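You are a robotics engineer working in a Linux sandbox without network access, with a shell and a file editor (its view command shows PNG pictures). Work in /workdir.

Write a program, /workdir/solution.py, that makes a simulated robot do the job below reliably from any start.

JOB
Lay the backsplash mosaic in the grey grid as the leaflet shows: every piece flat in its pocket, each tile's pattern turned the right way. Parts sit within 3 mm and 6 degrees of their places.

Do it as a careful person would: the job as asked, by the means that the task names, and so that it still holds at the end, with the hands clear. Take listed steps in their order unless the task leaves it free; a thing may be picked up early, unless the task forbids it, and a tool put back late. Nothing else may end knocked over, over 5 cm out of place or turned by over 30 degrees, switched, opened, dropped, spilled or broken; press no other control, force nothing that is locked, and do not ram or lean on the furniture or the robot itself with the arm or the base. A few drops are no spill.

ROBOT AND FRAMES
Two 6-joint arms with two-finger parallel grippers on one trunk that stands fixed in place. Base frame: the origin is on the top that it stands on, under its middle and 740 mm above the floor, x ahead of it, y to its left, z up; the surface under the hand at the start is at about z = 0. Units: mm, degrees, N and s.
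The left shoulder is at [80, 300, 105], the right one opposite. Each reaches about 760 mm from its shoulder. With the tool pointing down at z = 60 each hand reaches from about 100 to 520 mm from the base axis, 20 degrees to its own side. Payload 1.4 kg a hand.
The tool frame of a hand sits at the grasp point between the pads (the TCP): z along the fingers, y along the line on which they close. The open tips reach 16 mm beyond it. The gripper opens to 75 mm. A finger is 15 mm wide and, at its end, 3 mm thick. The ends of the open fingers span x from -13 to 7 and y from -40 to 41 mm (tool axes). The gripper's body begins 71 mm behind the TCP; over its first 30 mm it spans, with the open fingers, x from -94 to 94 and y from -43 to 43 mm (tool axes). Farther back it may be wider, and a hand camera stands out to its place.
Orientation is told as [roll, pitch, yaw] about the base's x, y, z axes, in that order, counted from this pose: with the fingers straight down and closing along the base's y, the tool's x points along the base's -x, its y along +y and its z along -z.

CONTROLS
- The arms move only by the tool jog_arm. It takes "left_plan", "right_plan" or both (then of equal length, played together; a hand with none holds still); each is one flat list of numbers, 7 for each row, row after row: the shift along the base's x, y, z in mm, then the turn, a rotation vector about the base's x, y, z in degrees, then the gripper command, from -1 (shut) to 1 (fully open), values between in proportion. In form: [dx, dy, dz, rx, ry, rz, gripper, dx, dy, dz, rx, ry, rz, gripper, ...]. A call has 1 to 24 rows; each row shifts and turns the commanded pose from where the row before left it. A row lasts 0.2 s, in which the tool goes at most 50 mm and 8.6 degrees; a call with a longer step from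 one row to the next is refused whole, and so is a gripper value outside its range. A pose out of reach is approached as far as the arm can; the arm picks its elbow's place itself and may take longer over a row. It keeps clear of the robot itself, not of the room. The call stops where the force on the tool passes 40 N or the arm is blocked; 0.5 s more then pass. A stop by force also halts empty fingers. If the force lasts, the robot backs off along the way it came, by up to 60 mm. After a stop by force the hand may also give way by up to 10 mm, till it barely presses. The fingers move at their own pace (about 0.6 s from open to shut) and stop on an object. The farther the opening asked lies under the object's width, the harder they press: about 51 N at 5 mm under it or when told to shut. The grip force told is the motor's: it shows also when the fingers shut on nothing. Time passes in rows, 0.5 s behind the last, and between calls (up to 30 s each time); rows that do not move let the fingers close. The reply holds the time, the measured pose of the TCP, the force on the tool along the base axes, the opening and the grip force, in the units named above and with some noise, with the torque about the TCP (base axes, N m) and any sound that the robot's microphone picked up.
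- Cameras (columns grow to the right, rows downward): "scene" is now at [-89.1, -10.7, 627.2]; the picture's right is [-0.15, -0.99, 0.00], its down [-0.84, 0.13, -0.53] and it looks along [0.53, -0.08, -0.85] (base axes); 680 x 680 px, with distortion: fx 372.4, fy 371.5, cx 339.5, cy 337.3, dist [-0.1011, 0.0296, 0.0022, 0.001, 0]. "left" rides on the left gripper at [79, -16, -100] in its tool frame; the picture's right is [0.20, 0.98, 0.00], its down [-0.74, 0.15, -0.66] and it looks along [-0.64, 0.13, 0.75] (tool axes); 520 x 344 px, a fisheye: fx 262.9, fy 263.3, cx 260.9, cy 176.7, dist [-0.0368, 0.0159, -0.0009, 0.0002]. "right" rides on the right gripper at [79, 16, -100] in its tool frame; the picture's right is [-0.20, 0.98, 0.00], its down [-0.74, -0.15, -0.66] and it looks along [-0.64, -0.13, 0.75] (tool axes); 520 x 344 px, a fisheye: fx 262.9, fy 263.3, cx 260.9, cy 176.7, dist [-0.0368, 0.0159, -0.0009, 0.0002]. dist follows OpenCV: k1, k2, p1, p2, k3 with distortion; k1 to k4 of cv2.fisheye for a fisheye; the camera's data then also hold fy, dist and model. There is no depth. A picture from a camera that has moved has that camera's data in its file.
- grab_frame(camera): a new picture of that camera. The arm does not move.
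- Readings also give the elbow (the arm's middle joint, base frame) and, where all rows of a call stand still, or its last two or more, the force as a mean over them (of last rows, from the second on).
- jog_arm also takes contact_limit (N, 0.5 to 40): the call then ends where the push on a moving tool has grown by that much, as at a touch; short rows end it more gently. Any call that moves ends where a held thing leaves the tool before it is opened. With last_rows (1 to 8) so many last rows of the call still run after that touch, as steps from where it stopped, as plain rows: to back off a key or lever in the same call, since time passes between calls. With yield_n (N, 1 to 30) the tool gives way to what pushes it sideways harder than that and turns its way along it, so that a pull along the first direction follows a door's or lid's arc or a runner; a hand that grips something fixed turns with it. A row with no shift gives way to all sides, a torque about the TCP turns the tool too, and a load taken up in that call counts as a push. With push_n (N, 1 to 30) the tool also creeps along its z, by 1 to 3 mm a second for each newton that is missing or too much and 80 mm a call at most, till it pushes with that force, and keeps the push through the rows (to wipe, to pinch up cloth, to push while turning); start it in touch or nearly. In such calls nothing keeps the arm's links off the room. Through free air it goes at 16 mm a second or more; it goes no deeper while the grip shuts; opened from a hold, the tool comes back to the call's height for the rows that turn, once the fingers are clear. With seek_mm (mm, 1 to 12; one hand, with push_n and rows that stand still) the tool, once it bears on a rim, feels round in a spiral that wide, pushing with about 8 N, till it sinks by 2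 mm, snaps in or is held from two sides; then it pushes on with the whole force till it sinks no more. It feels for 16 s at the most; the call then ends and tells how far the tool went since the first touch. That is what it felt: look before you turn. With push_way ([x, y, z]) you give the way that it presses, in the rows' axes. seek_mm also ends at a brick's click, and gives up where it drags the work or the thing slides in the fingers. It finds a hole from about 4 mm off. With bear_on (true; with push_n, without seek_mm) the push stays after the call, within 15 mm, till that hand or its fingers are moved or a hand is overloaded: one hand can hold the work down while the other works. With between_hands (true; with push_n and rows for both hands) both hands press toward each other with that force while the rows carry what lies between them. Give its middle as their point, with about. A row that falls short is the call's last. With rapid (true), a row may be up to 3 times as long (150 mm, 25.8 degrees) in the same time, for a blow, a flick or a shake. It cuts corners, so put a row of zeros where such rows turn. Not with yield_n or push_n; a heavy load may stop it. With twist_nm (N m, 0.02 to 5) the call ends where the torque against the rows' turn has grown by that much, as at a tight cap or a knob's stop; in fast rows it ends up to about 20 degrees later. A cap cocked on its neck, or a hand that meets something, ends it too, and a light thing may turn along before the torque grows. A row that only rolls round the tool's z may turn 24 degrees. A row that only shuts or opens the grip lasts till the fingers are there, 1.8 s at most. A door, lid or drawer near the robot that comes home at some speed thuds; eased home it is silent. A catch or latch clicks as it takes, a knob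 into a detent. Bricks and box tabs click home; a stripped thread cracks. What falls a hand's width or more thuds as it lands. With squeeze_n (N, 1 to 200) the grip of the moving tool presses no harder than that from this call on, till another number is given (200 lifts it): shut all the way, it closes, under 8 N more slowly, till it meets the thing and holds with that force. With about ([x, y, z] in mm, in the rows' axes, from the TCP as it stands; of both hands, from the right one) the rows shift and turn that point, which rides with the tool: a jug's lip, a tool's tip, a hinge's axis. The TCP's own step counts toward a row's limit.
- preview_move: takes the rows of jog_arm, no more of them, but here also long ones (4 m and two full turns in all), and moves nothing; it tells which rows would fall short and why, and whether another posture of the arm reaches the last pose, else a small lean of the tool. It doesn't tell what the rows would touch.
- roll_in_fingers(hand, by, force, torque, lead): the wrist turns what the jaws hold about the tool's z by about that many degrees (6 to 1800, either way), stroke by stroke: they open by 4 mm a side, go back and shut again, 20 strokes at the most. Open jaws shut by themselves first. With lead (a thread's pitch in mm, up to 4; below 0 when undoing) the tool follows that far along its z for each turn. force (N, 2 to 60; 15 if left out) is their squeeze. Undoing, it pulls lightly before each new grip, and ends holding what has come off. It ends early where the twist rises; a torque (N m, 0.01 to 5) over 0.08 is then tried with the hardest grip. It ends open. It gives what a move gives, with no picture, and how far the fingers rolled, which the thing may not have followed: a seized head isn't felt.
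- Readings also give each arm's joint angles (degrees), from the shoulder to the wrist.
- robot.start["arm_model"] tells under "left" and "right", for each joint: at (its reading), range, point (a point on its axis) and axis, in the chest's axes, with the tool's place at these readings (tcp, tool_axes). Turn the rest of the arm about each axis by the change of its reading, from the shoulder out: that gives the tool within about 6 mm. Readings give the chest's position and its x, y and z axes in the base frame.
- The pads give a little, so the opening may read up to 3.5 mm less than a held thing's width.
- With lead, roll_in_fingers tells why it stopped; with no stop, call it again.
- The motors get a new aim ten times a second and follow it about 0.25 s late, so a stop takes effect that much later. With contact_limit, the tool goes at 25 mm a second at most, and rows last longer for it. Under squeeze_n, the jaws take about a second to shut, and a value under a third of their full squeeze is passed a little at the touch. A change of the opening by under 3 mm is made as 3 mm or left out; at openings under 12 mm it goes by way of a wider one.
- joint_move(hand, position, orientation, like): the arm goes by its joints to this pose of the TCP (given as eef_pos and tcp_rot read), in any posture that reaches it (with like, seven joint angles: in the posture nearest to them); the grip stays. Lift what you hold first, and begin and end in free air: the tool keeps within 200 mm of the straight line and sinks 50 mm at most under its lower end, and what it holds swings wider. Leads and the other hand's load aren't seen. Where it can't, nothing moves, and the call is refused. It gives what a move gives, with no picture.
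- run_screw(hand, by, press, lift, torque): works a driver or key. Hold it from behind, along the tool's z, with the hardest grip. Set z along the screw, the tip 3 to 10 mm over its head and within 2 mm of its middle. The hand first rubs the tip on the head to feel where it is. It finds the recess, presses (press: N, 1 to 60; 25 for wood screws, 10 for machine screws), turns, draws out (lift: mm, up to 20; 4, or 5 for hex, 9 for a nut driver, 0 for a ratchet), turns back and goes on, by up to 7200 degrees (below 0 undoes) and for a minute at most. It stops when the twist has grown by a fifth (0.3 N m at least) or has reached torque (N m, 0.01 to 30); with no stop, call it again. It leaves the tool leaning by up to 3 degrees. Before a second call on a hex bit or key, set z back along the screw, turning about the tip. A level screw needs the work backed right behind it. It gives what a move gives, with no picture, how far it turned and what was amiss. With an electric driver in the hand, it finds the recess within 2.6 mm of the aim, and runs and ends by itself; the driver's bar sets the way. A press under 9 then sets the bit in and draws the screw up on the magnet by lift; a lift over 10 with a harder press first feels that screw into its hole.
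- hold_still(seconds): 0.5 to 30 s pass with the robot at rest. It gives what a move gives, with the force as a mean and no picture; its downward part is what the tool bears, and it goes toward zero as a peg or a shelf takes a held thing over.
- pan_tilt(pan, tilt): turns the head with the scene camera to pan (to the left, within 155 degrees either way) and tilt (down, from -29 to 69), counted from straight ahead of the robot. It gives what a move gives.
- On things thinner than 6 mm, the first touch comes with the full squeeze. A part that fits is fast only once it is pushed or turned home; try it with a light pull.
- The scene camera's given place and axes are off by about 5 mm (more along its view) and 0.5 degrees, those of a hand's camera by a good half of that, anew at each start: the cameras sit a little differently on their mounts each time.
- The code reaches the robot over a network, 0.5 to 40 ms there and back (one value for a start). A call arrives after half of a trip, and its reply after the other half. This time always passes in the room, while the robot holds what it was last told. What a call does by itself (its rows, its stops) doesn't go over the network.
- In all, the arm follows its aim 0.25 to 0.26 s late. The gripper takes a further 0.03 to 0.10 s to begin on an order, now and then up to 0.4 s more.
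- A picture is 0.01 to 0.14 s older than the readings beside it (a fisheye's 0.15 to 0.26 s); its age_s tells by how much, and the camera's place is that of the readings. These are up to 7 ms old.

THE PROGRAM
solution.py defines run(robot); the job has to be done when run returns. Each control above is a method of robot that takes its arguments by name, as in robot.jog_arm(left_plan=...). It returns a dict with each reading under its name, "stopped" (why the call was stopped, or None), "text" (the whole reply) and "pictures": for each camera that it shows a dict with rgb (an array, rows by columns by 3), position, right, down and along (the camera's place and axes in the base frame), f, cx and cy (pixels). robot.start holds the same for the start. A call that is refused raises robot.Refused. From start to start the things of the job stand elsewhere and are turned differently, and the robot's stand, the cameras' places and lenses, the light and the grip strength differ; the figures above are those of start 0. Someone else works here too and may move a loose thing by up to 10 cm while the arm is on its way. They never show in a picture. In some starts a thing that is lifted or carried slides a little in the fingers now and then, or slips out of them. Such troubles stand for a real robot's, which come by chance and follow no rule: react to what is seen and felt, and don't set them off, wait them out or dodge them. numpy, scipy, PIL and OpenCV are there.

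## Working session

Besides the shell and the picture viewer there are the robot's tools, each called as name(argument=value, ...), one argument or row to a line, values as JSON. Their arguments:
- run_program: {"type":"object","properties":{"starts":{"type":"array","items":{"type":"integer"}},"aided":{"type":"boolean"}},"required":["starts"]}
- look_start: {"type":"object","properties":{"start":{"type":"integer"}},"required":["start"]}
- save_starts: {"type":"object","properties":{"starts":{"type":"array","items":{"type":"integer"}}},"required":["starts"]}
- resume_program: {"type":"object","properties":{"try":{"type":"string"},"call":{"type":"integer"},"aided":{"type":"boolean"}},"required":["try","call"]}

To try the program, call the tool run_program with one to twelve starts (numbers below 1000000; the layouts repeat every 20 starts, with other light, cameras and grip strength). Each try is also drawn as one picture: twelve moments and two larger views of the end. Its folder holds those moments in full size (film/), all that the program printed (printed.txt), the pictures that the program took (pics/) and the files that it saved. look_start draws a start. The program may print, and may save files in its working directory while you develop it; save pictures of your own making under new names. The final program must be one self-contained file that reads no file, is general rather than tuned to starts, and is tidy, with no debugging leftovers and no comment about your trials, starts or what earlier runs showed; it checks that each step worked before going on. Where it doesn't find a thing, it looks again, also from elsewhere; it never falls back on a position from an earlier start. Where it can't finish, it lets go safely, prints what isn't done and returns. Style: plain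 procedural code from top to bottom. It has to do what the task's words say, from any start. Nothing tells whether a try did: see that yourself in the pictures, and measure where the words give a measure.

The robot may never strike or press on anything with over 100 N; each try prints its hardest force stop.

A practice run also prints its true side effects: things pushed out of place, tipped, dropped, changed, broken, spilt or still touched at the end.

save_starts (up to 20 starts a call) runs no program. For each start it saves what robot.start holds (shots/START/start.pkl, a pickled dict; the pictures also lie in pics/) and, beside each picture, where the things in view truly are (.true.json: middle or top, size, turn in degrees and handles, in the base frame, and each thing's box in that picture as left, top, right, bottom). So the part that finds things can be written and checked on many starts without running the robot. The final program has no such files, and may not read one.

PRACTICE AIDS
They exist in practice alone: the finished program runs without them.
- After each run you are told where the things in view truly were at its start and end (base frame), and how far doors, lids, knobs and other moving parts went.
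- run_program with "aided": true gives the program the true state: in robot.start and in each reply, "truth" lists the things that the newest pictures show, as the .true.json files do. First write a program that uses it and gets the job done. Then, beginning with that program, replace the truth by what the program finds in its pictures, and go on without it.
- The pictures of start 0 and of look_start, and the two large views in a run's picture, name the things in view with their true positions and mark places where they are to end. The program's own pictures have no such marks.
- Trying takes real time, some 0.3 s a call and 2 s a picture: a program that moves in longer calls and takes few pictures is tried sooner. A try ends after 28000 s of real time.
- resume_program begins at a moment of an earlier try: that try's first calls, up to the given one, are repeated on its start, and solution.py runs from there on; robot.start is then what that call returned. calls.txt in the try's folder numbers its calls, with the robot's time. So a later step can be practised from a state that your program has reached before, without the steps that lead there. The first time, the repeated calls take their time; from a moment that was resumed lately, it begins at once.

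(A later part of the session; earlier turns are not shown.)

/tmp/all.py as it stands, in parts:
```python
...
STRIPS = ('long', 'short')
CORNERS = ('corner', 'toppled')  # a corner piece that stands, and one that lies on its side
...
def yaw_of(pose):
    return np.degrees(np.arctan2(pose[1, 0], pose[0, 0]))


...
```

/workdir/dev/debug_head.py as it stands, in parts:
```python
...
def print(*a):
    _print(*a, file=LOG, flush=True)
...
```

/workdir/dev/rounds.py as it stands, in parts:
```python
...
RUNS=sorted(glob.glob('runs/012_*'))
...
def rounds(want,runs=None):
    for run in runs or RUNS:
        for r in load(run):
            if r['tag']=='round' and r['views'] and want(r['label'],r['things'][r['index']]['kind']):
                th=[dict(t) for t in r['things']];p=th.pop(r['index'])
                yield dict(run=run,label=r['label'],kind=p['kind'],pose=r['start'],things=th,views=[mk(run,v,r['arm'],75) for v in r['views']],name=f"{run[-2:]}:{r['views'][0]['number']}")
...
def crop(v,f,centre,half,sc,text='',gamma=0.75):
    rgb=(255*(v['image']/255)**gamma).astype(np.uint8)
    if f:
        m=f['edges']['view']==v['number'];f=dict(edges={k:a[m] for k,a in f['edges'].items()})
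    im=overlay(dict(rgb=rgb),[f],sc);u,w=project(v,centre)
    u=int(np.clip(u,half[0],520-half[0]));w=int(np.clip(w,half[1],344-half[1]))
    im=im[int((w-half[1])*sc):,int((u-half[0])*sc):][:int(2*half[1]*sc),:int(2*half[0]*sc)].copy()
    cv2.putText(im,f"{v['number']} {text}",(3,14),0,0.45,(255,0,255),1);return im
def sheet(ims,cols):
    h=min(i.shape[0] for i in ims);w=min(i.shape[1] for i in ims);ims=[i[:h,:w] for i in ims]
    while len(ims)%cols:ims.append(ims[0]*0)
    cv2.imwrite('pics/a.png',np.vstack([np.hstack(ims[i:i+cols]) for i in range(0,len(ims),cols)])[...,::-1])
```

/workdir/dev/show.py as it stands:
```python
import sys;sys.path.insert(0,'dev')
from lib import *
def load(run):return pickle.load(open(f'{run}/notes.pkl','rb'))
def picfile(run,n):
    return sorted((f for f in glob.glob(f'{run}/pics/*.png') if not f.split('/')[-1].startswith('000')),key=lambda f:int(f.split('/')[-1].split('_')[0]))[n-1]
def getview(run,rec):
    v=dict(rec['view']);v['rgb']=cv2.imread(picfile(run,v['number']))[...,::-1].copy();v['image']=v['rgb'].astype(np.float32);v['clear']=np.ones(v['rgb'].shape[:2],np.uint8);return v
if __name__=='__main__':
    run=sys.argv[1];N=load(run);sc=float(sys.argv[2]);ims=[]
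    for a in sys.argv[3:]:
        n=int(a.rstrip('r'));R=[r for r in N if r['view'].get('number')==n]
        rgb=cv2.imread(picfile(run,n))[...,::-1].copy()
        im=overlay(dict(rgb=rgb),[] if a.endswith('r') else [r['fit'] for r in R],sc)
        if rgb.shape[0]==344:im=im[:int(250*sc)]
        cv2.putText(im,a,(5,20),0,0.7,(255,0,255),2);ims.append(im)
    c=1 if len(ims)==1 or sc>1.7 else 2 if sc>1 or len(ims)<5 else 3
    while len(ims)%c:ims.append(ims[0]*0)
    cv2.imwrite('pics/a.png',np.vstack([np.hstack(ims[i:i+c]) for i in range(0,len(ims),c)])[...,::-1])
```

```bash
cd /workdir && sed -n 330,660p src/d_job.py
```

```text
    plans = []
    for index, piece in enumerate(candidates):
        rest = np.delete(costs[1:], index, axis=1)
        for cost, key, turn in table[0][index]:
            target = pocket['pose'] @ level_pose((0, 0, 0), turn)
            plans.append(make_plan(job, cost + rest[linear_sum_assignment(rest)].sum(), piece, key,
                                   target=target, end=target @ grip_of(kind, key[2], key[1])))
    return sorted(plans, key=lambda plan: plan['cost'])


def relay_plans(job, piece):
    """Ways to set a piece down where one of its size has lain, best first.

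    A toppled piece is taken with the hand leaning one way and let go with it leaning the other, so that it tips upright.
    """
    kind, picks, plans = upright(piece['kind']), grip_costs(job, piece, True), []
    spots = [dict(kind=kind, pose=spot['pose']) for spot in job['spots'] if SIZE[spot['kind']] == SIZE[kind]]
    spots = [spot for spot in spots if not any(overlap(spot, p) for p in others(job, piece)[2:])]
    for spot in sorted(spots, key=lambda spot: np.linalg.norm((spot['pose'] - piece['pose'])[:2, 3]))[:4]:
        for (key, a), ((name, lean, yaw), b) in product(picks.items(), grip_costs(job, spot, False).items()):
            if key[0] == name and (key[1] == lean if kind == piece['kind'] else abs(key[1] - lean) == 60):
                plans.append(make_plan(job, a + b, piece, key, target=None, spot=spot['pose'],
                                       end=spot['pose'] @ grip_of(kind, yaw, lean)))
    return sorted(plans, key=lambda plan: plan['cost'])


def allowed(job, plan):
    """Ask the robot whether it can stand at the plan's poses without meeting itself."""
    arm = plan['arm']
    make_room(job, arm)
    for pose in (approach(job, plan['piece'], plan['grip'])[2], plan['end']):
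        above, down = solve(arm, raised(pose, HOVER)), solve(arm, pose)
        keys = list(np.linspace(arm['aim'], above, 13)[1:]) + [down]
        try:
            text = job['robot'].preview_move(**rows_through(arm, keys)[0])['text']
        except job['robot'].Refused:
            return False
        if 'fall short' in text:
            print('   preview', plan['tag'], text[:200])  # DEBUG
            return False
    return True


def choose_plan(job, pocket):
    """The best thing to do next for a pocket, or None. Pieces that lie in the grid or on others are taken first."""
    def in_the_way(piece):
        return in_grid(job, piece) or any(overlap(piece, p) > 0.1 for p in loose(job) if p is not piece)

    candidates = [piece for piece in loose(job) if overlap(piece, pocket) > 0.1]
    candidates = candidates or list(filter(in_the_way, loose(job, pocket['kind']))) or loose(job, pocket['kind'])
    plans = [plan for plan in direct_plans(job, pocket) if any(plan['piece'] is piece for piece in candidates)]
    for piece in [None] + candidates:
        for plan in (relay_plans(job, piece) if piece else plans)[:20]:
            if allowed(job, plan):
                return plan
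    return None


# ---------------------------------------------------------------- handling a piece

def holds(arm, piece):
    return -3.8 < arm['gap'] - SIZE[piece['kind']][1] < 1


def standing_on(piece, tool, level):
    """This pose of the tool, raised or lowered so that its load comes down to this level."""
    return raised(tool, level - apply(tool @ inverse(piece['grip']), corners_of(piece['kind']))[:, 2].min())


def vantage(job, arm, kind, tool, height):
    """A pose above a grip from which the camera, which sits off to one side, sees both sides of the piece alike."""
    aside, half = arm['mount'][1, 3], SIZE[kind][1] / 2 - 8
    pose = raised(tool, height) @ pose_of((0, np.clip(aside, -half, half) - aside, 0))
    return pose if strain(job, arm, pose, wide(kind)) < strain(job, arm, raised(tool, height), wide(kind)) + 6 else raised(tool, height)


def pick(job, arm, piece, grip):
    """Take a piece and lift it. False if it wasn't where it was thought to be, or didn't come along."""
    kind, was, things = piece['kind'], piece['pose'], others(job, piece)
    tool = tool_on(piece, grip)
    rise(job, arm, CARRY + 25)
    if not move(job, arm, vantage(job, arm, kind, tool, max(HOVER, CARRY + 30 - tool[2, 3])), wide(kind), 1):
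        return False
    if not piece['examined'] and not locate(job, look(job, arm), piece):
        return False
    change = difference(piece['pose'], was)
    cost, _, tool = approach(job, piece, grip)
    if np.linalg.norm(change[:2]) > 25 or abs(change[5]) > 25 or cost + strain(job, arm, tool, SIZE[kind][1] + 14) == np.inf:
        return False
    height = 14 + max(0, -finger_room(tool, SIZE[kind][1], wide(kind) + 24, things) - 9)
    if not move(job, arm, vantage(job, arm, kind, tool, height), rest=2):
        return False
    doubt = 0.3 if piece['examined'] and in_grid(job, piece) else 1
    pose, share = refine([look(job, arm)], things, kind, piece['pose'], doubt ** 2 * spread(2, 2, 1, 0.7, 0.7, 2), (6 * doubt + 0.5, 3, 2, 2))
    print('   close', round(share, 2), difference(pose, piece['pose']), pose[:3, 3], round(tilt_of(pose), 1))  # DEBUG
    if share < 0.5:
        return False
    piece['pose'] = pose
    cost, opening, tool = approach(job, piece, grip)
    if cost == np.inf or not (move(job, arm, raised(tool, 13), opening) and settle(job, arm, tool, 0.6)):
        return False
    set_fingers(job, arm, 0)
    if not holds(arm, piece):
        print('   empty', arm['gap'])  # DEBUG
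        set_fingers(job, arm, opening)
        return False
    if not piece['tried'] and not piece['examined']:
        job['spots'].append(dict(kind=kind, pose=level_pose(pose[:3, 3], yaw_of(pose))))
    # The pads centre and square the piece; along them it stays as it lay.
    off = difference(inverse(tool_pose(arm)) @ pose, inverse(grip))
    in_hand = motion_about(inverse(grip)[:3, 3], off * (1, 0, 1, 0, 1, 0)) @ inverse(grip)
    arm['held'], piece['grip'], piece['taken'], piece['source'] = piece, inverse(in_hand), inverse(in_hand), pose
    return move(job, arm, standing_on(piece, tool_pose(arm), max(CARRY, pose[2, 3] + 3)))


def see_in_hand(job, arm, view, anew=False):
    """Measure how the held piece sits between the fingers. False if it is gone or can't be made out.

    Anew, it is also looked for where it would be after sliding.
    """
    piece, tool = arm['held'], tool_pose(arm)
    if not holds(arm, piece):
        return False
    axes, was = np.kron(np.eye(2), tool[:3, :3]), inverse(piece['taken'])

    def fit(slide, sigmas, reaches):
        guess = tool @ motion_about(np.array(TIP), np.array([slide[0], 0, slide[1], 0, slide[2], 0])) @ was
        return refine([view], others(job, piece), piece['kind'], guess, axes @ sigmas @ axes.T, reaches)

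    pose, share = fit((0, 0, 0), spread(1.5, 0.3, 1.2 if anew else 0.6, 0.5, 1, 0.3), (6, 4, 2, 2))
    print('   hand', anew, round(share, 2), difference(inverse(tool) @ pose, was), 'gap', arm['gap'])  # DEBUG
    if anew and share < 0.75:
        fits = [fit(slide, spread(3, 0.3, 2, 0.5, 6, 0.3), (8, 6, 4, 2, 2)) for slide in product((0, -6, 6), (0, 4), (0, -12, 12))]
        pose, share = max(fits + [(pose, share + 0.15)], key=lambda fitted: fitted[1])
        print('   slid?', round(share, 2), difference(inverse(tool) @ pose, was))  # DEBUG
    # A share of nought means that no edge stands out against this background, which tells nothing new.
    if share > 0.55:
        piece['pose'], piece['grip'] = pose, inverse(pose) @ tool
        piece['taken'] = piece['grip'] if anew else piece['taken']
    return share > 0.55 or share == 0


def miss_of(kind, pose, target):
    """How far a piece's lower corners lie from their places in the pocket: along it, across it and above it."""
    return apply(inverse(target) @ turned_towards(pose, target, SYMMETRY[kind]), corners_of(kind)) - corners_of(kind)


def play_used(kind, pose, target):
    """The share of the pocket's play that a piece at this pose takes up."""
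    play = (1.4, 1.4) if kind in TILES else (1.4, 2.2) if kind in STRIPS else (2.2, 2.2)
    return np.max(np.abs(miss_of(kind, pose, target)[:, :2]) / play)


def lower(job, arm, target):
    """Bring the held piece down to just over its pocket, steering by the camera. False if that couldn't be done."""
    piece = arm['held']
    kind = piece['kind']
    if not (move(job, arm, raised(target @ piece['grip'], max(15, SIZE[kind][2] + 2)), rest=2) and see_in_hand(job, arm, look(job, arm))):
        return False
    for attempt in range(6):
        height = max(5, release_height(job, piece, target @ piece['grip']))
        if not settle(job, arm, raised(target @ piece['grip'], height), 0.45 if kind in TILES else 0.55):
            return False
        view = look(job, arm)
        if not (see_in_hand(job, arm, view) and view['located']):
            return False
        miss = miss_of(kind, piece['pose'], target); print('   servo', miss[:, :2].mean(0), np.abs(miss[:, :2]).max(0), miss[:, 2], round(height, 1))  # DEBUG
        if play_used(kind, piece['pose'], target) < 0.5 + 0.07 * attempt:
            return True
        # Down here, between its neighbours, a piece has no room for a large correction.
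        if np.abs(miss_of(kind, piece['pose'], target)[:, :2]).max() > 3:
            return False
    return False


def let_go(job, arm, air):
    piece, arm['held'] = arm['held'], None
    set_fingers(job, arm, SIZE[piece['kind']][1] + air)


def place(job, arm, target):
    """Carry the held piece over its pocket, lower it and let go. False if that couldn't be done."""
    piece = arm['held']
    true_target, target = target, target @ pose_of(OFFSETS.pop(0)) if OFFSETS else target  # DEBUG
    for attempt in range(3):
        rise(job, arm, standing_on(piece, tool_pose(arm), CARRY)[2, 3])
        if not (holds(arm, piece) and move(job, arm, standing_on(piece, target @ piece['grip'], CARRY), rest=2)):
            return False
        seen = see_in_hand(job, arm, look(job, arm), True)
        if seen and strain(job, arm, target @ piece['grip'], arm['gap']) < np.inf and lower(job, arm, target):
            let_go(job, arm, 4)
            piece['pose'] = target
            piece['pose'] = true_target  # DEBUG
            return True
    return False


def set_down(job, arm, tool, spot):
    """Set the held piece down with this pose of the tool, on the ground that a piece at the spot stands on."""
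    piece = arm['held']
    ground = apply(spot, corners_of(upright(piece['kind'])))[:, 2].min()
    for pose, level in ((tool_pose(arm), CARRY), (tool, CARRY), (tool, ground + 8), (tool, ground + 1)):
        if not (holds(arm, piece) and move(job, arm, standing_on(piece, pose, level), rest=1)):
            break
    if holds(arm, piece):
        let_go(job, arm, 8)
        piece.update(kind=upright(piece['kind']), pose=spot @ level_pose((0, 0, 0), yaw_of(inverse(spot) @ piece['pose'])))


def carry_out(job, plan):
    """Move a piece as planned. However that goes, the hand ends empty, and the piece's pose is the best guess."""
    arm, piece = plan['arm'], plan['piece']
    picked = pick(job, arm, piece, plan['grip'])
    picked = picked and drop_test(job, arm, plan)  # DEBUG
    if picked and plan['target'] is None:
        set_down(job, arm, plan['end'], plan['spot'])
    elif picked:
        place(job, arm, plan['target'])
    if arm['held'] and holds(arm, piece):
        print('   PUT BACK')  # DEBUG
        set_down(job, arm, piece['source'] @ piece['grip'], piece['source'])
    if arm['held']:
        print('   FALLEN', piece['pose'][:3, 3], arm['gap'])  # DEBUG
        arm['held'] = None
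        piece['pose'] = level_pose(np.r_[piece['pose'][:2, 3], STAND + SIZE[piece['kind']][2]], yaw_of(piece['pose']))
    piece['tried'].append(plan['key'])


def lies_in(piece, pocket):
    """Whether a piece lies flat in a pocket, turned the right way."""
    kind = pocket['kind']
    miss = miss_of(kind, piece['pose'], pocket['pose']); print('   SEAT', piece['kind'], round(play_used(kind, piece['pose'], pocket['pose']), 2), miss[:, :2].mean(0), miss[:, 2])  # DEBUG
    return (piece['kind'] == kind and play_used(kind, piece['pose'], pocket['pose']) < 1.6
            and np.abs(miss_of(kind, piece['pose'], pocket['pose'])[:, 2]).max() < 1.8)


def rub_home(job, plan, radius):
    """Press the fingertips on a tile that rides on a rib, and slide it in circles until it drops in."""
    arm, grip, target = plan['arm'], plan['grip'], plan['target']
    touch = target @ pose_of(-apply(grip, TIP) * (0, 0, 1) + (0, 0, 6.5 * np.hypot(grip[2, 0], grip[2, 1]))) @ grip
    off = (plan['piece']['pose'] - target)[:3, 3]
    make_room(job, arm)
    if not (move(job, arm, raised(touch, 30), 22) and move(job, arm, raised(pose_of(off) @ touch, 7), rest=2)):
        return
    first = np.arctan2(-off[1], -off[0])
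    shifts = [off + (0, 0, 2), off, off - (0, 0, 2), (0, 0, off[2] - 2)]
    shifts += [(size * np.cos(first + angle), size * np.sin(first + angle), z) for angle, size, z in zip(
        np.linspace(0, 4 * np.pi, 17), radius * np.minimum(np.linspace(2, 0, 17), 1), np.linspace(off[2] - 2, -1.5, 17))]
    aims = [solve(arm, pose_of(shift) @ touch, arm['q']) for shift in shifts]
    if all(aim is not None for aim in aims):
        jog(job, arm, [aim + 0.5 * arm['bias'] for aim in aims], 1)
        print('   rubbed', difference(tool_pose(arm), touch), arm['force'])  # DEBUG


def fill(job, pocket):
    """One attempt to fill a pocket."""
    kind = pocket['kind']
    if missing(job, kind):
        survey(job, [kind])
    plan = choose_plan(job, pocket)
    if plan:
        print(pocket['name'], plan['tag'], 'relay' * (plan['target'] is None), plan['piece']['pose'][:2, 3].round(), 't', job['time'], '#', job['shots'])  # DEBUG
        carry_out(job, plan)
        pocket['plan'] = pocket['plan'] if plan['target'] is None else plan
    else:
        print('NO PLAN', pocket['name'])  # DEBUG
    for piece in [plan['piece']] if plan else loose(job, kind):
        for radius in (5, 6.5, 8, None):
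            if not examine(job, piece):
                break
            if lies_in(piece, pocket):
                flat = level_pose(np.r_[piece['pose'][:2, 3], pocket['pose'][2, 3]], yaw_of(piece['pose']))
                piece['pose'], piece['pocket'], pocket['piece'] = flat, pocket, piece
                return
            if not (radius and kind in TILES and pocket['plan'] and play_used(kind, piece['pose'], pocket['pose']) < 6):
                break
            rub_home(job, dict(pocket['plan'], piece=piece), radius)


def verify(job):
    """Look the mosaic over, and strike off the pieces that don't lie in their pockets after all."""
    views = [look(job, arm) for arm in ready_arms(job) for _ in tour(job, arm, 3)]
    for pocket in (pocket for pocket in job['pockets'] if pocket['piece']):
        piece = pocket['piece']
        pose, share = refine(views, others(job, piece), piece['kind'], piece['pose'], spread(2, 2, 2, 3, 3, 3), (4, 3, 2, 2))
        print('verify', pocket['name'], round(share, 2))  # DEBUG
        if share < 0.7 or not lies_in(dict(piece, pose=pose), pocket):
            piece['pocket'] = pocket['piece'] = None
            if examine(job, piece) and lies_in(piece, pocket):
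                piece['pocket'], pocket['piece'] = pocket, piece


def run(robot):
    job = dict(robot=robot, arms=[make_arm(robot.start, name) for name in ('left', 'right')],
               things=[], doubts=[], spots=[])
    begin_notes(job)  # DEBUG
    if not find_grid(job):
        print('Not done: the grid was not found.')
        return
    grid = job['things'][0]['pose']
    job['pockets'] = [dict(kind=kind, name=f'{kind} piece at ({x}, {y})', piece=None, plan=None,
                           pose=grid @ level_pose((x, y, SIZE[kind][2]), yaw))
                      for step in STEPS for kind, x, y, yaw in step]
    survey(job, SIZE)
    setup_test(job)  # DEBUG
    for arm in job['arms']:
        arm['ready'] = calibrate(job, arm) or calibrate(job, arm)
    for _ in range(2):
        for pocket in job['pockets']:
            if SKIP([p is pocket for p in job['pockets']].index(True)): continue  # DEBUG
            for _ in range(7):
                if not pocket['piece']:
                    fill(job, pocket)
        verify(job)
        if all(pocket['piece'] for pocket in job['pockets']):
            break
        if all(p['piece'] or SKIP(i) for i, p in enumerate(job['pockets'])): break  # DEBUG
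    make_room(job, None)
    for pocket in job['pockets']:
        if not pocket['piece']:
            print(f"Not done: the {pocket['name']} of the grid isn't laid.")
```

```bash
cd /workdir && ls runs | tail -30 && ls runs/012_start25 | head -30 && ls runs/012_start25/film && cat dev/rounds.py dev/lib.py dev/w1.py dev/build.py && cat dev/debug*.py 2>/dev/null | head -120; ls dev
```

```text
002_start1
003_start0
004_start1
005_start0
005_start13
005_start9
006_start0
007_start0
008_start0
008_start2
009_start20
009_start21
009_start22
009_start23
009_start24
009_start30
010_start0
011_start21
011_start22
011_start23
011_start30
012_start21
012_start25
012_start40
012_start43
calls.txt
film
film.png
jogs.pkl
log.txt
notes.pkl
pics
printed.txt
solution.py
00_0s.png
01_60s.png
02_103s.png
03_172s.png
04_273s.png
05_434s.png
06_606s.png
07_831s.png
08_1028s.png
09_1267s.png
10_1483s.png
11_1681s.png
# recorded multi-view sets
import sys;sys.path.insert(0,'dev')
from show import *
from functools import lru_cache
RUNS=sorted(glob.glob('runs/012_*'))
@lru_cache(None)
def files(run):return sorted((f for f in glob.glob(f'{run}/pics/*.png') if not f.split('/')[-1].startswith('000')),key=lambda f:int(f.split('/')[-1].split('_')[0]))
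def mk(run,v,arm,gap=None):
    v=dict(v);v['rgb']=cv2.imread(files(run)[v['number']-1])[...,::-1].copy();v['image']=v['rgb'].astype(np.float32);v['clear']=np.ones(v['rgb'].shape[:2],np.uint8)
    mask_hand(v,arm['mount'],arm['gap'] if gap is None else gap);return v
def rounds(want,runs=None):
    for run in runs or RUNS:
        for r in load(run):
            if r['tag']=='round' and r['views'] and want(r['label'],r['things'][r['index']]['kind']):
                th=[dict(t) for t in r['things']];p=th.pop(r['index'])
                yield dict(run=run,label=r['label'],kind=p['kind'],pose=r['start'],things=th,views=[mk(run,v,r['arm'],75) for v in r['views']],name=f"{run[-2:]}:{r['views'][0]['number']}")
def fit(views,things,kind,pose,cov,reaches):
    f=align_things(views,things+[dict(kind=kind,pose=pose)],[len(things)],pose[:3,3],cov,reaches)
    return (f['motion']@pose,f['share'],f) if f else (pose,0,None)
def crop(v,f,centre,half,sc,text='',gamma=0.75):
    rgb=(255*(v['image']/255)**gamma).astype(np.uint8)
    if f:
        m=f['edges']['view']==v['number'];f=dict(edges={k:a[m] for k,a in f['edges'].items()})
    im=overlay(dict(rgb=rgb),[f],sc);u,w=project(v,centre)
    u=int(np.clip(u,half[0],520-half[0]));w=int(np.clip(w,half[1],344-half[1]))
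    im=im[int((w-half[1])*sc):,int((u-half[0])*sc):][:int(2*half[1]*sc),:int(2*half[0]*sc)].copy()
    cv2.putText(im,f"{v['number']} {text}",(3,14),0,0.45,(255,0,255),1);return im
def sheet(ims,cols):
    h=min(i.shape[0] for i in ims);w=min(i.shape[1] for i in ims);ims=[i[:h,:w] for i in ims]
    while len(ims)%cols:ims.append(ims[0]*0)
    cv2.imwrite('pics/a.png',np.vstack([np.hstack(ims[i:i+cols]) for i in range(0,len(ims),cols)])[...,::-1])
import glob,pickle,time,sys
def note(*a,**k):pass
note_jog=note_settle=begin_notes=note;OFFSETS=[];DROPS=[];SKIP=lambda i:False
_src=''.join(open(f).read() for f in sorted(glob.glob('/workdir/src/[a-y]_*.py')))
exec(compile(_src,'/tmp/all.py','exec'));open('/tmp/all.py','w').write(_src)
np.set_printoptions(precision=2,suppress=True,linewidth=170)
def overlay(view,fits,sc=2):
    im=cv2.resize(view['rgb'],None,fx=sc,fy=sc,interpolation=cv2.INTER_CUBIC)
    for f in fits:
        if not f:continue
        e=f['edges']
        for uv,n,o,r,st in zip(e['pixels'],e['normal'],e['offset'],e['rest'],e['strength']):
            q=(uv+n*(o-r)+0.5)*sc-0.5
            cv2.circle(im,tuple(np.round(q*16).astype(int).tolist()),14,(0,255,0) if abs(r)<0.5 and st>0 else (255,255,0) if abs(r)<1 and st>0 else (255,0,0),-1,cv2.LINE_AA,4)
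    return im
import sys;sys.path.insert(0,'dev')
from rounds import *
import lib
kinds=STRIPS if sys.argv[1]=='strip' else ('corner',)
def samples(eye,thing):
    samples, pose = outline(thing['kind']), thing['pose']
    points, trust, streak = apply(pose, samples[:, :3]), samples[:, 9], samples[:, 10]
    ways, bulge = samples[:, 3:6] @ pose[:3, :3].T, samples[:, 6:9] @ pose[:3, :3].T
    across, radius = unit(np.cross(points - eye, ways)), np.linalg.norm(bulge, axis=1)
    sideways, forward = (across * bulge).sum(1), (np.cross(across, ways) * bulge).sum(1)
    angle = np.degrees(np.arctan2(np.abs(sideways), forward))
    out=across*np.sign(sideways)[:,None]
    return points+np.where((angle<45)[:,None],bulge,out*radius[:,None]),out,angle,trust
D=[]
for c in rounds(lambda l,k:k in kinds):
    kind=c['kind'];z=(FLOOR if c['label']=='placed' else STAND if kind in STRIPS else BOARD*(c['pose'][2,3]>25))+SIZE[kind][2]
    V=c['views'];p,sh,f=fit(V,c['things'],kind,level_pose(c['pose'][:3,3],yaw_of(c['pose'])),spread(4,4,3,.1,.1,8),(8,5,3,2,2))
    if sh<0.55 or abs(p[2,3]-z)>1.6:print('skip',c['name'],c['label'],sh,p[2,3]);continue
    p[2,3]=z;p,sh,f=fit(V,c['things'],kind,p,spread(2,2,.01,.01,.01,2),(3,2,2))
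    for v in V:
        if not v['located']:continue
        eye=v['pose'][:3,3];th=c['things']+[dict(kind=kind,pose=p)];e=visible_edges(v,th,[len(th)-1])
        if not len(e['points']):continue
        off,st=measure_edges(v,e,3);P,out,angle,trust=samples(eye,th[-1])
        j=np.argmin(np.linalg.norm(e['points'][:,None]-P,axis=2),1)
        # outward offset in mm from the geometric edge
        g=((project(v,P[j]+0.1*out[j])-project(v,P[j]))*e['normal']).sum(1)/0.1
        o=(((e['pixels']-project(v,P[j]))*e['normal']).sum(1)+off)/g
        D+=list(np.c_[o,st,angle[j],trust[j],np.full(len(j),c['label']=='placed'),np.full(len(j),int(c['run'][-2:])),np.abs(g),np.abs(unit(np.diff(outline(kind)[j][:,3:6],axis=0,prepend=0)*0+outline(kind)[j][:,3:6]))[:,0]])
D=np.array(D);np.save(f'/tmp/D{sys.argv[1]}.npy',D)
for placed in(0,1):
  for t in(1,.4,.15):
    print('placed' if placed else 'loose','trust',t)
    for a,b in((0,15),(15,30),(30,45),(45,52),(52,60),(60,75),(75,90),(90,105),(105,120)):
        m=(D[:,4]==placed)&(D[:,3]==t)&(D[:,2]>=a)&(D[:,2]<b)
        if m.sum()>20:
            k=m&(D[:,1]>0);print(f'   {a}-{b} n={m.sum()} found {k.sum()/m.sum():.2f} strength {np.median(D[k,1]):.0f} offs',np.percentile(D[k,0],[10,25,50,75,90]))
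import glob,sys,re
src=''.join(open(f).read() for f in sorted(glob.glob('/workdir/src/[a-y]_*.py')))
if sys.argv[1]=='clean':
    src=''.join(l for l in src.splitlines(True) if '# DEBUG' not in l)
else:
    src+=open('/workdir/dev/debug_head.py').read()+'SKIP=lambda i:False\nOFFSETS=[]\nDROPS=[]\n'+'\n'.join(sys.argv[2:])+'\n'
compile(src,'x','exec');open('/workdir/solution.py','w').write(src)

import pickle, sys, time, traceback
np.set_printoptions(precision=2, suppress=True, linewidth=190)
NOTES, JOGS, JOB = [], [], {}
def setup_test(job):
    pass
def begin_notes(job):
    JOB['job'] = job; job['time'] = 0
def drop_test(job, arm, plan):
    share = DROPS.pop(0) if DROPS else None
    if share is None:
        return True
    path = route(job, arm, standing_on(plan['piece'], plan['end'], CARRY)); n = min(len(path) - 1, max(1, int(share * len(path))))
    print('   TEST DROP', share)
    jog(job, arm, path[:n], 0); arm['opening'] = SIZE[plan['piece']['kind']][1] + 12; jog(job, arm, path[n:n + 3], 0)
    set_fingers(job, arm, 0); set_fingers(job, arm, 0)
    return False
def note(tag, view, fit, job=None, arm=None, start=None):
    views = [{k: v for k, v in view.items() if k not in ('rgb', 'image', 'clear')} for view in (view if isinstance(view, list) else [view])]
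    view = views[0]
    rec = dict(tag=tag, view=view, views=views, fit=fit, start=start, caller=sys._getframe(2).f_code.co_name)
    if job:
        rec['things'] = [dict(kind=t['kind'], pose=t['pose'], pocket=bool(t.get('pocket'))) for t in job['things']]
    if arm:
        rec['arm'] = {k: v for k, v in arm.items() if k in ('name', 'q', 'play', 'gap', 'mount', 'errors')}
    if fit:
        rec['fit'] = dict(fit, edges={k: v.astype(np.float32) for k, v in fit['edges'].items() if k in ('pixels', 'normal', 'offset', 'rest', 'strength', 'view', 'trust')})
    NOTES.append(rec)
    if tag in ('grid', 'mount', 'head'):
        print('     #%d' % view.get('number', -1), tag, fit and (round(float(fit['share']), 2), fit['count']), fit and fit['x'])
def note_jog(arm, before, part, reply, arrived):
    arm['force'] = reply[arm['name'] + '_ft_force']; JOB['job']['time'] = reply['time_s']
    JOGS.append(dict(arm=arm['name'], before=before, aim0=arm['aim'], aims=np.array(part), q=arm['q'], gap=arm['gap'], opening=arm['opening'], force=arm['force'], t=reply['time_s'], held=bool(arm['held']), stopped=reply['stopped']))
    if not arrived:
        print('   STOP', str(reply['stopped'])[:90], [l[:150] for l in reply['text'].splitlines() if 'out of reach' in l], part[-1] - arm['q'], tool_pose(arm)[:3, 3], arm['gap'], arm['force'])
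    for line in reply['text'].splitlines():
        if 'sound' in line.lower() or 'heard' in line.lower():
            print('   SOUND', line[:200])
def note_settle(arm, q, way, error):
    JOGS[-1].update(goal=q, way=way, error=error, bias=arm['bias'])
    print('      settle', error, arm['bias'])
_run = run
_print = print
LOG = open('log.txt', 'w')
def print(*a):
    _print(*a, file=LOG, flush=True)
def run(robot):
    t = time.time(); c = time.process_time()
    try:
        _run(robot)
    except SystemExit:
        pass
    except Exception:
        print(traceback.format_exc()); _print(traceback.format_exc()[-600:])
    _print('real', round(time.time() - t), 'cpu', round(time.process_time() - c), 'empty', [i for i, p in enumerate(JOB['job'].get('pockets', [])) if not p['piece'] and not SKIP(i)])
    pickle.dump(NOTES, open('notes.pkl', 'wb')); pickle.dump(JOGS, open('jogs.pkl', 'wb'))
an1.py
an10.py
an11.py
an12.py
an13.py
an14.py
an15.py
an16.py
an17.py
an18.py
an19.py
an2.py
an3.py
an4.py
an5.py
an6.py
an7.py
an8.py
an9.py
ba.pkl
ba.py
brief.sh
build.py
cases.py
crop.py
debug_head.py
fing.py
kin.py
kin0.py
lib.py
poses0.pkl
r1.py
r2.py
r3.py
r4.py
r5.py
r6.py
r7.py
r8.py
r9.py
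rounds.py
sheet.py
show.py
sub.py
t1.py
t10.py
t2.py
t3.py
t4.py
t5.py
t6.py
t7.py
t8.py
t9.py
v1.py
v2.py
v3.py
vis.py
vis0.py
w1.py
```

View /workdir/runs/012_start25/film.png

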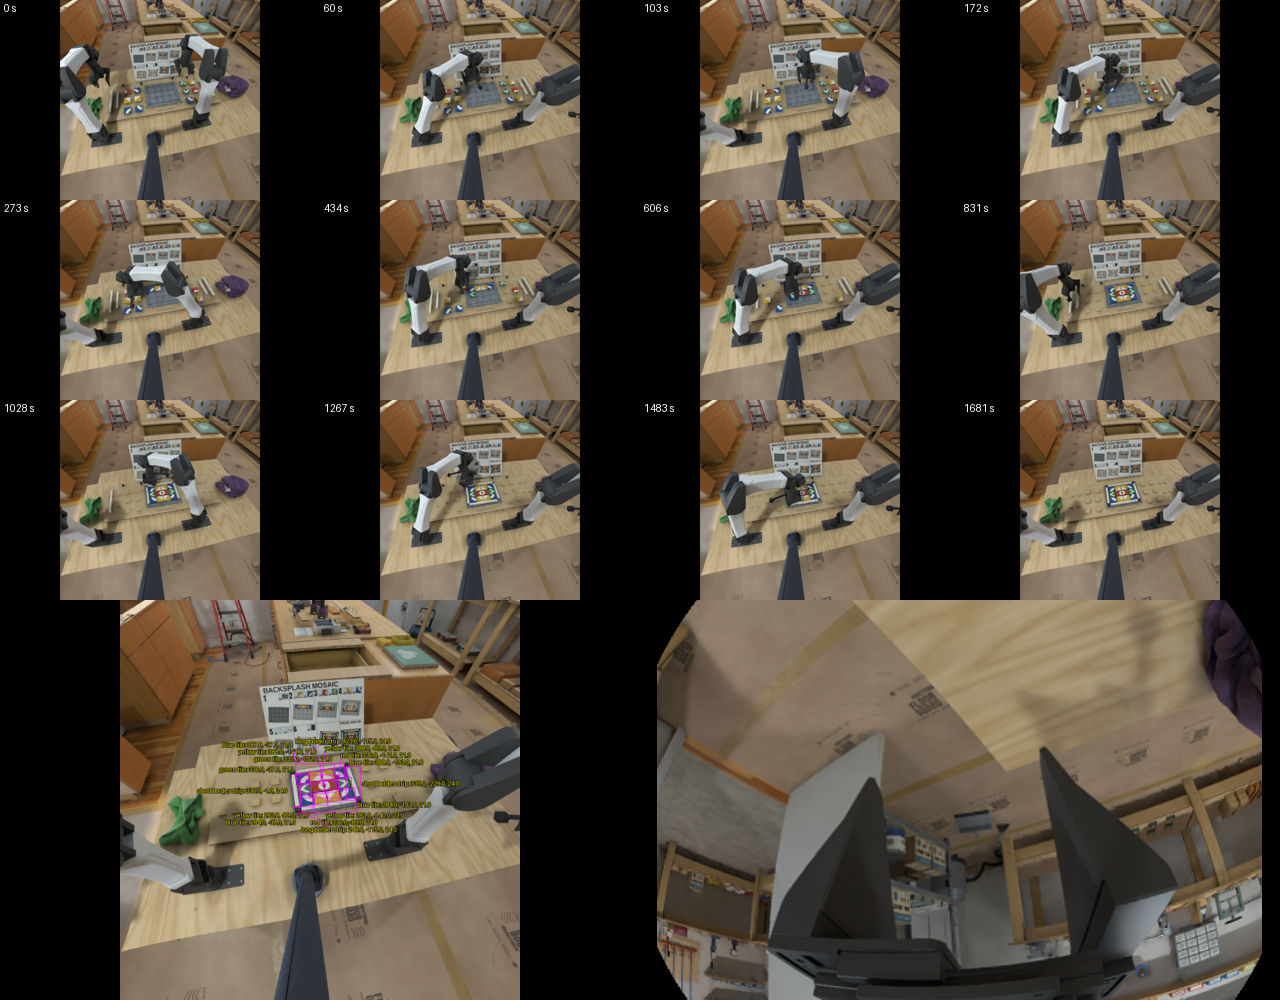

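```bash
cd /workdir && cat dev/show.py; cat > dev/x1.py <<'E'
import sys;sys.path.insert(0,'dev')
from rounds import *
for c in rounds(lambda l,k:k in CORNERS or k in STRIPS):
    print(c['name'],c['label'],c['kind'],c['pose'][:3,3],round(yaw_of(c['pose'])),[v['number'] for v in c['views']],[int(v['located']) for v in c['views']])
E
python3 dev/x1.py
```

```text
import sys;sys.path.insert(0,'dev')
from lib import *
def load(run):return pickle.load(open(f'{run}/notes.pkl','rb'))
def picfile(run,n):
    return sorted((f for f in glob.glob(f'{run}/pics/*.png') if not f.split('/')[-1].startswith('000')),key=lambda f:int(f.split('/')[-1].split('_')[0]))[n-1]
def getview(run,rec):
    v=dict(rec['view']);v['rgb']=cv2.imread(picfile(run,v['number']))[...,::-1].copy();v['image']=v['rgb'].astype(np.float32);v['clear']=np.ones(v['rgb'].shape[:2],np.uint8);return v
if __name__=='__main__':
    run=sys.argv[1];N=load(run);sc=float(sys.argv[2]);ims=[]
    for a in sys.argv[3:]:
        n=int(a.rstrip('r'));R=[r for r in N if r['view'].get('number')==n]
        rgb=cv2.imread(picfile(run,n))[...,::-1].copy()
        im=overlay(dict(rgb=rgb),[] if a.endswith('r') else [r['fit'] for r in R],sc)
        if rgb.shape[0]==344:im=im[:int(250*sc)]
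        cv2.putText(im,a,(5,20),0,0.7,(255,0,255),2);ims.append(im)
    c=1 if len(ims)==1 or sc>1.7 else 2 if sc>1 or len(ims)<5 else 3
    while len(ims)%c:ims.append(ims[0]*0)
    cv2.imwrite('pics/a.png',np.vstack([np.hstack(ims[i:i+c]) for i in range(0,len(ims),c)])[...,::-1])
21:116 loose short [292.61 179.94  33.01] 0 [116, 117, 118, 119, 120, 121] [1, 0, 1, 1, 0, 0]
21:126 placed short [292.15 -51.23  31.  ] 0 [126, 127, 128, 129, 130, 131] [1, 1, 1, 1, 1, 1]
21:133 loose short [ 317.04 -560.48   32.78] 0 [133, 134, 135, 136, 137, 138] [1, 0, 0, 0, 0, 1]
21:144 placed short [ 291.47 -279.23   31.  ] 0 [144, 145, 146, 147, 148, 149, 150] [1, 1, 1, 1, 1, 1, 1]
21:152 loose long [292.22 230.4   32.52] 0 [152, 153, 154, 155, 156, 157] [0, 0, 1, 0, 0, 0]
21:165 placed long [ 203.81 -164.97   31.  ] -90 [165, 166, 167, 168, 169, 170] [1, 1, 1, 1, 1, 1]
21:172 loose corner [437.58   0.64  31.  ] -15 [172, 173, 174, 175, 176, 177] [1, 1, 0, 0, 1, 1]
21:179 loose corner [ 461.98 -456.37   19.01] -88 [179, 180, 181, 182, 183] [1, 0, 0, 0, 0]
21:185 loose corner [ 430.19 -393.23   30.97] -52 [185, 186, 187, 188, 189, 190] [0, 1, 1, 0, 0, 1]
21:195 placed corner [380.15 -51.49  35.  ] -90 [195, 196, 197, 198, 199, 200] [1, 1, 1, 1, 1, 1]
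21:205 placed corner [ 379.47 -279.49   35.  ] -90 [205, 206, 207, 208, 209, 210] [1, 1, 1, 1, 1, 1]
21:212 loose corner [409.65 176.88  30.98] -25 [212, 213, 214, 215, 216] [0, 1, 1, 0, 0]
21:221 placed corner [204.15 -50.97  35.  ] -90 [221, 222, 223, 224, 225] [1, 1, 1, 1, 1]
25:115 loose short [338.77 230.54  33.1 ] 0 [115, 116, 117, 118, 119, 120] [0, 0, 1, 1, 0, 0]
25:125 placed short [338.29  -0.45  31.  ] 0 [125, 126, 127, 128, 129] [1, 1, 1, 1, 1]
25:131 loose short [ 336.58 -459.48   32.68] 0 [131, 132, 133, 134, 135, 136] [0, 1, 0, 0, 0, 0]
25:142 placed short [ 337.25 -228.45   31.  ] 0 [142, 143, 144, 145, 146, 147] [1, 1, 1, 1, 1, 1]
25:149 loose long [ 340.67 -509.51   32.83] 0 [149, 150, 151, 152, 153, 154] [0, 1, 0, 0, 0, 0]
25:160 placed long [ 425.77 -114.85   31.  ] 90 [160, 161, 162, 163, 164, 165] [1, 1, 1, 1, 1, 1]
25:167 loose long [344.34 280.74  32.71] 0 [167, 168, 169, 170, 171, 172, 173] [0, 0, 1, 0, 0, 0, 0]
25:179 placed long [ 249.77 -114.04   31.  ] -90 [179, 180, 181, 182, 183, 184] [1, 1, 1, 1, 1, 1]
25:186 loose corner [470.25  37.88  31.01] -53 [186, 187, 188, 189, 190, 191] [1, 1, 1, 1, 0, 1]
25:193 loose corner [483.98 194.51  31.04] -54 [193, 194, 195, 196, 197, 198] [0, 1, 0, 0, 0, 1]
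25:203 placed corner [426.29  -0.85  35.  ] 0 [203, 204, 205, 206, 207, 208] [1, 1, 1, 1, 1, 1]
25:210 loose corner [ 471.88 -372.67   31.04] -31 [210, 211, 212, 213, 214, 215] [1, 1, 1, 0, 0, 0]
25:217 loose corner [ 484.73 -236.57   31.01] -21 [217, 218, 219, 220, 221, 222] [1, 1, 1, 0, 1, 1]
25:231 placed corner [ 425.25 -228.85   35.  ] 0 [231, 232, 233, 234, 235, 236] [1, 1, 1, 1, 1, 1]
25:241 placed corner [250.3   -0.04  35.  ] 180 [241, 242, 243, 244, 245, 246] [1, 1, 1, 1, 1, 1]
25:251 placed corner [ 249.25 -228.04   35.  ] 0 [251, 252, 253, 254, 255, 256, 257] [1, 1, 1, 1, 1, 1, 1]
40:144 loose short [287.51 285.42  32.69] 0 [144, 145, 146, 147, 148, 149, 150] [0, 0, 1, 1, 0, 0, 1]
40:156 placed short [289.02  53.79  31.  ] 0 [156, 157, 158, 159, 160, 161] [1, 1, 1, 1, 1, 1]
40:163 loose short [ 292.81 -404.04   32.7 ] 0 [163, 164, 165, 166, 167, 168] [0, 1, 0, 0, 0, 0]
40:177 placed short [ 290.25 -174.21   31.  ] 0 [177, 178, 179, 180, 181, 182] [1, 1, 1, 1, 1, 1]
40:184 loose long [ 293.35 -454.35   32.5 ] 0 [184, 185, 186, 187, 188, 189] [0, 1, 0, 0, 0, 0]
40:195 placed long [377.63 -59.73  31.  ] 90 [195, 196, 197, 198, 199, 200] [1, 1, 1, 1, 1, 1]
40:202 loose long [288.92 335.12  32.65] 0 [202, 203, 204, 205, 206, 207, 208] [0, 0, 1, 0, 0, 0, 0]
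40:230 loose corner [408.36 233.93  31.04] -33 [230, 231, 232, 233, 234, 235] [1, 1, 1, 0, 0, 1]
40:237 loose corner [420.7  130.49  31.05] -89 [237, 238, 239, 240, 241, 242] [0, 1, 1, 1, 0, 0]
40:252 placed corner [377.02  54.27  35.  ] -180 [252, 253, 254, 255, 256, 257] [1, 1, 1, 1, 1, 1]
40:259 loose corner [ 472.87 -348.62   19.06] -8 [259, 260, 261, 262, 263] [1, 0, 0, 0, 1]
40:265 loose corner [ 425.73 -183.85   30.95] -35 [265, 266, 267, 268, 269] [1, 1, 1, 1, 1]
43:124 loose short [281.97 233.8   33.08] 0 [124, 125, 126, 127, 128, 129] [1, 0, 1, 1, 0, 0]
43:134 placed short [282.35   2.97  31.  ] 0 [134, 135, 136, 137, 138, 139] [1, 1, 1, 1, 1, 1]
43:141 loose short [ 285.4  -455.88   32.66] 0 [141, 142, 143, 144, 145, 146, 147] [0, 1, 0, 0, 0, 0, 1]
43:152 placed short [ 283.13 -225.03   31.  ] 0 [152, 153, 154, 155, 156, 157] [1, 1, 1, 1, 1, 1]
43:159 loose long [282.69 284.    32.32] 0 [159, 160, 161, 162, 163, 164, 165] [0, 0, 1, 0, 0, 0, 0]
43:172 placed long [ 370.74 -110.73   31.  ] -90 [172, 173, 174, 175, 176, 177] [1, 1, 1, 1, 1, 1]
43:179 loose corner [414.9   79.61  30.99] -90 [179, 180, 181, 182, 183, 184] [0, 1, 1, 1, 0, 0]
43:186 loose corner [408.49 111.33  30.96] -78 [186, 187, 188, 189, 190, 191] [0, 1, 1, 1, 0, 0]
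43:197 placed corner [370.35   3.27  35.  ] -90 [197, 198, 199, 200, 201, 202] [1, 1, 1, 1, 1, 1]
43:204 loose corner [ 466.37 -373.2    19.04] -74 [204, 205, 206, 207, 208] [1, 0, 0, 0, 1]
43:210 loose corner [ 423.56 -233.31   30.98] -37 [210, 211, 212, 213, 214, 215] [1, 1, 1, 1, 1, 1]
43:224 placed corner [ 371.13 -224.73   35.  ] -90 [224, 225, 226, 227, 228, 229] [1, 1, 1, 1, 1, 1]
43:235 placed corner [194.35   2.67  35.  ] 0 [235, 236, 237, 238, 239] [1, 1, 1, 1, 1]
43:244 placed corner [ 195.13 -225.33   35.  ] -90 [244, 245, 246] [1, 1, 1]
```

```bash
cd /workdir && cat > dev/x2.py <<'E'
import sys;sys.path.insert(0,'dev')
from rounds import *
names=sys.argv[3:];half=int(sys.argv[1]);sc=float(sys.argv[2]);ims=[]
for c in rounds(lambda l,k:k in CORNERS or k in STRIPS,[r for r in RUNS if any(n[:2]==r[-2:] for n in names)]):
    if c['name'] in names:
        row=[crop(v,None,c['pose'][:3,3]-(0,0,6),(half,half),sc,c['name'],0.6) for v in c['views'][:6]]
        ims+=row+[row[0]*0]*(6-len(row))
sheet(ims,6)
E
python3 dev/x2.py 36 3.6 25:203 25:231 25:241 25:251
```

```text
(no output)
```

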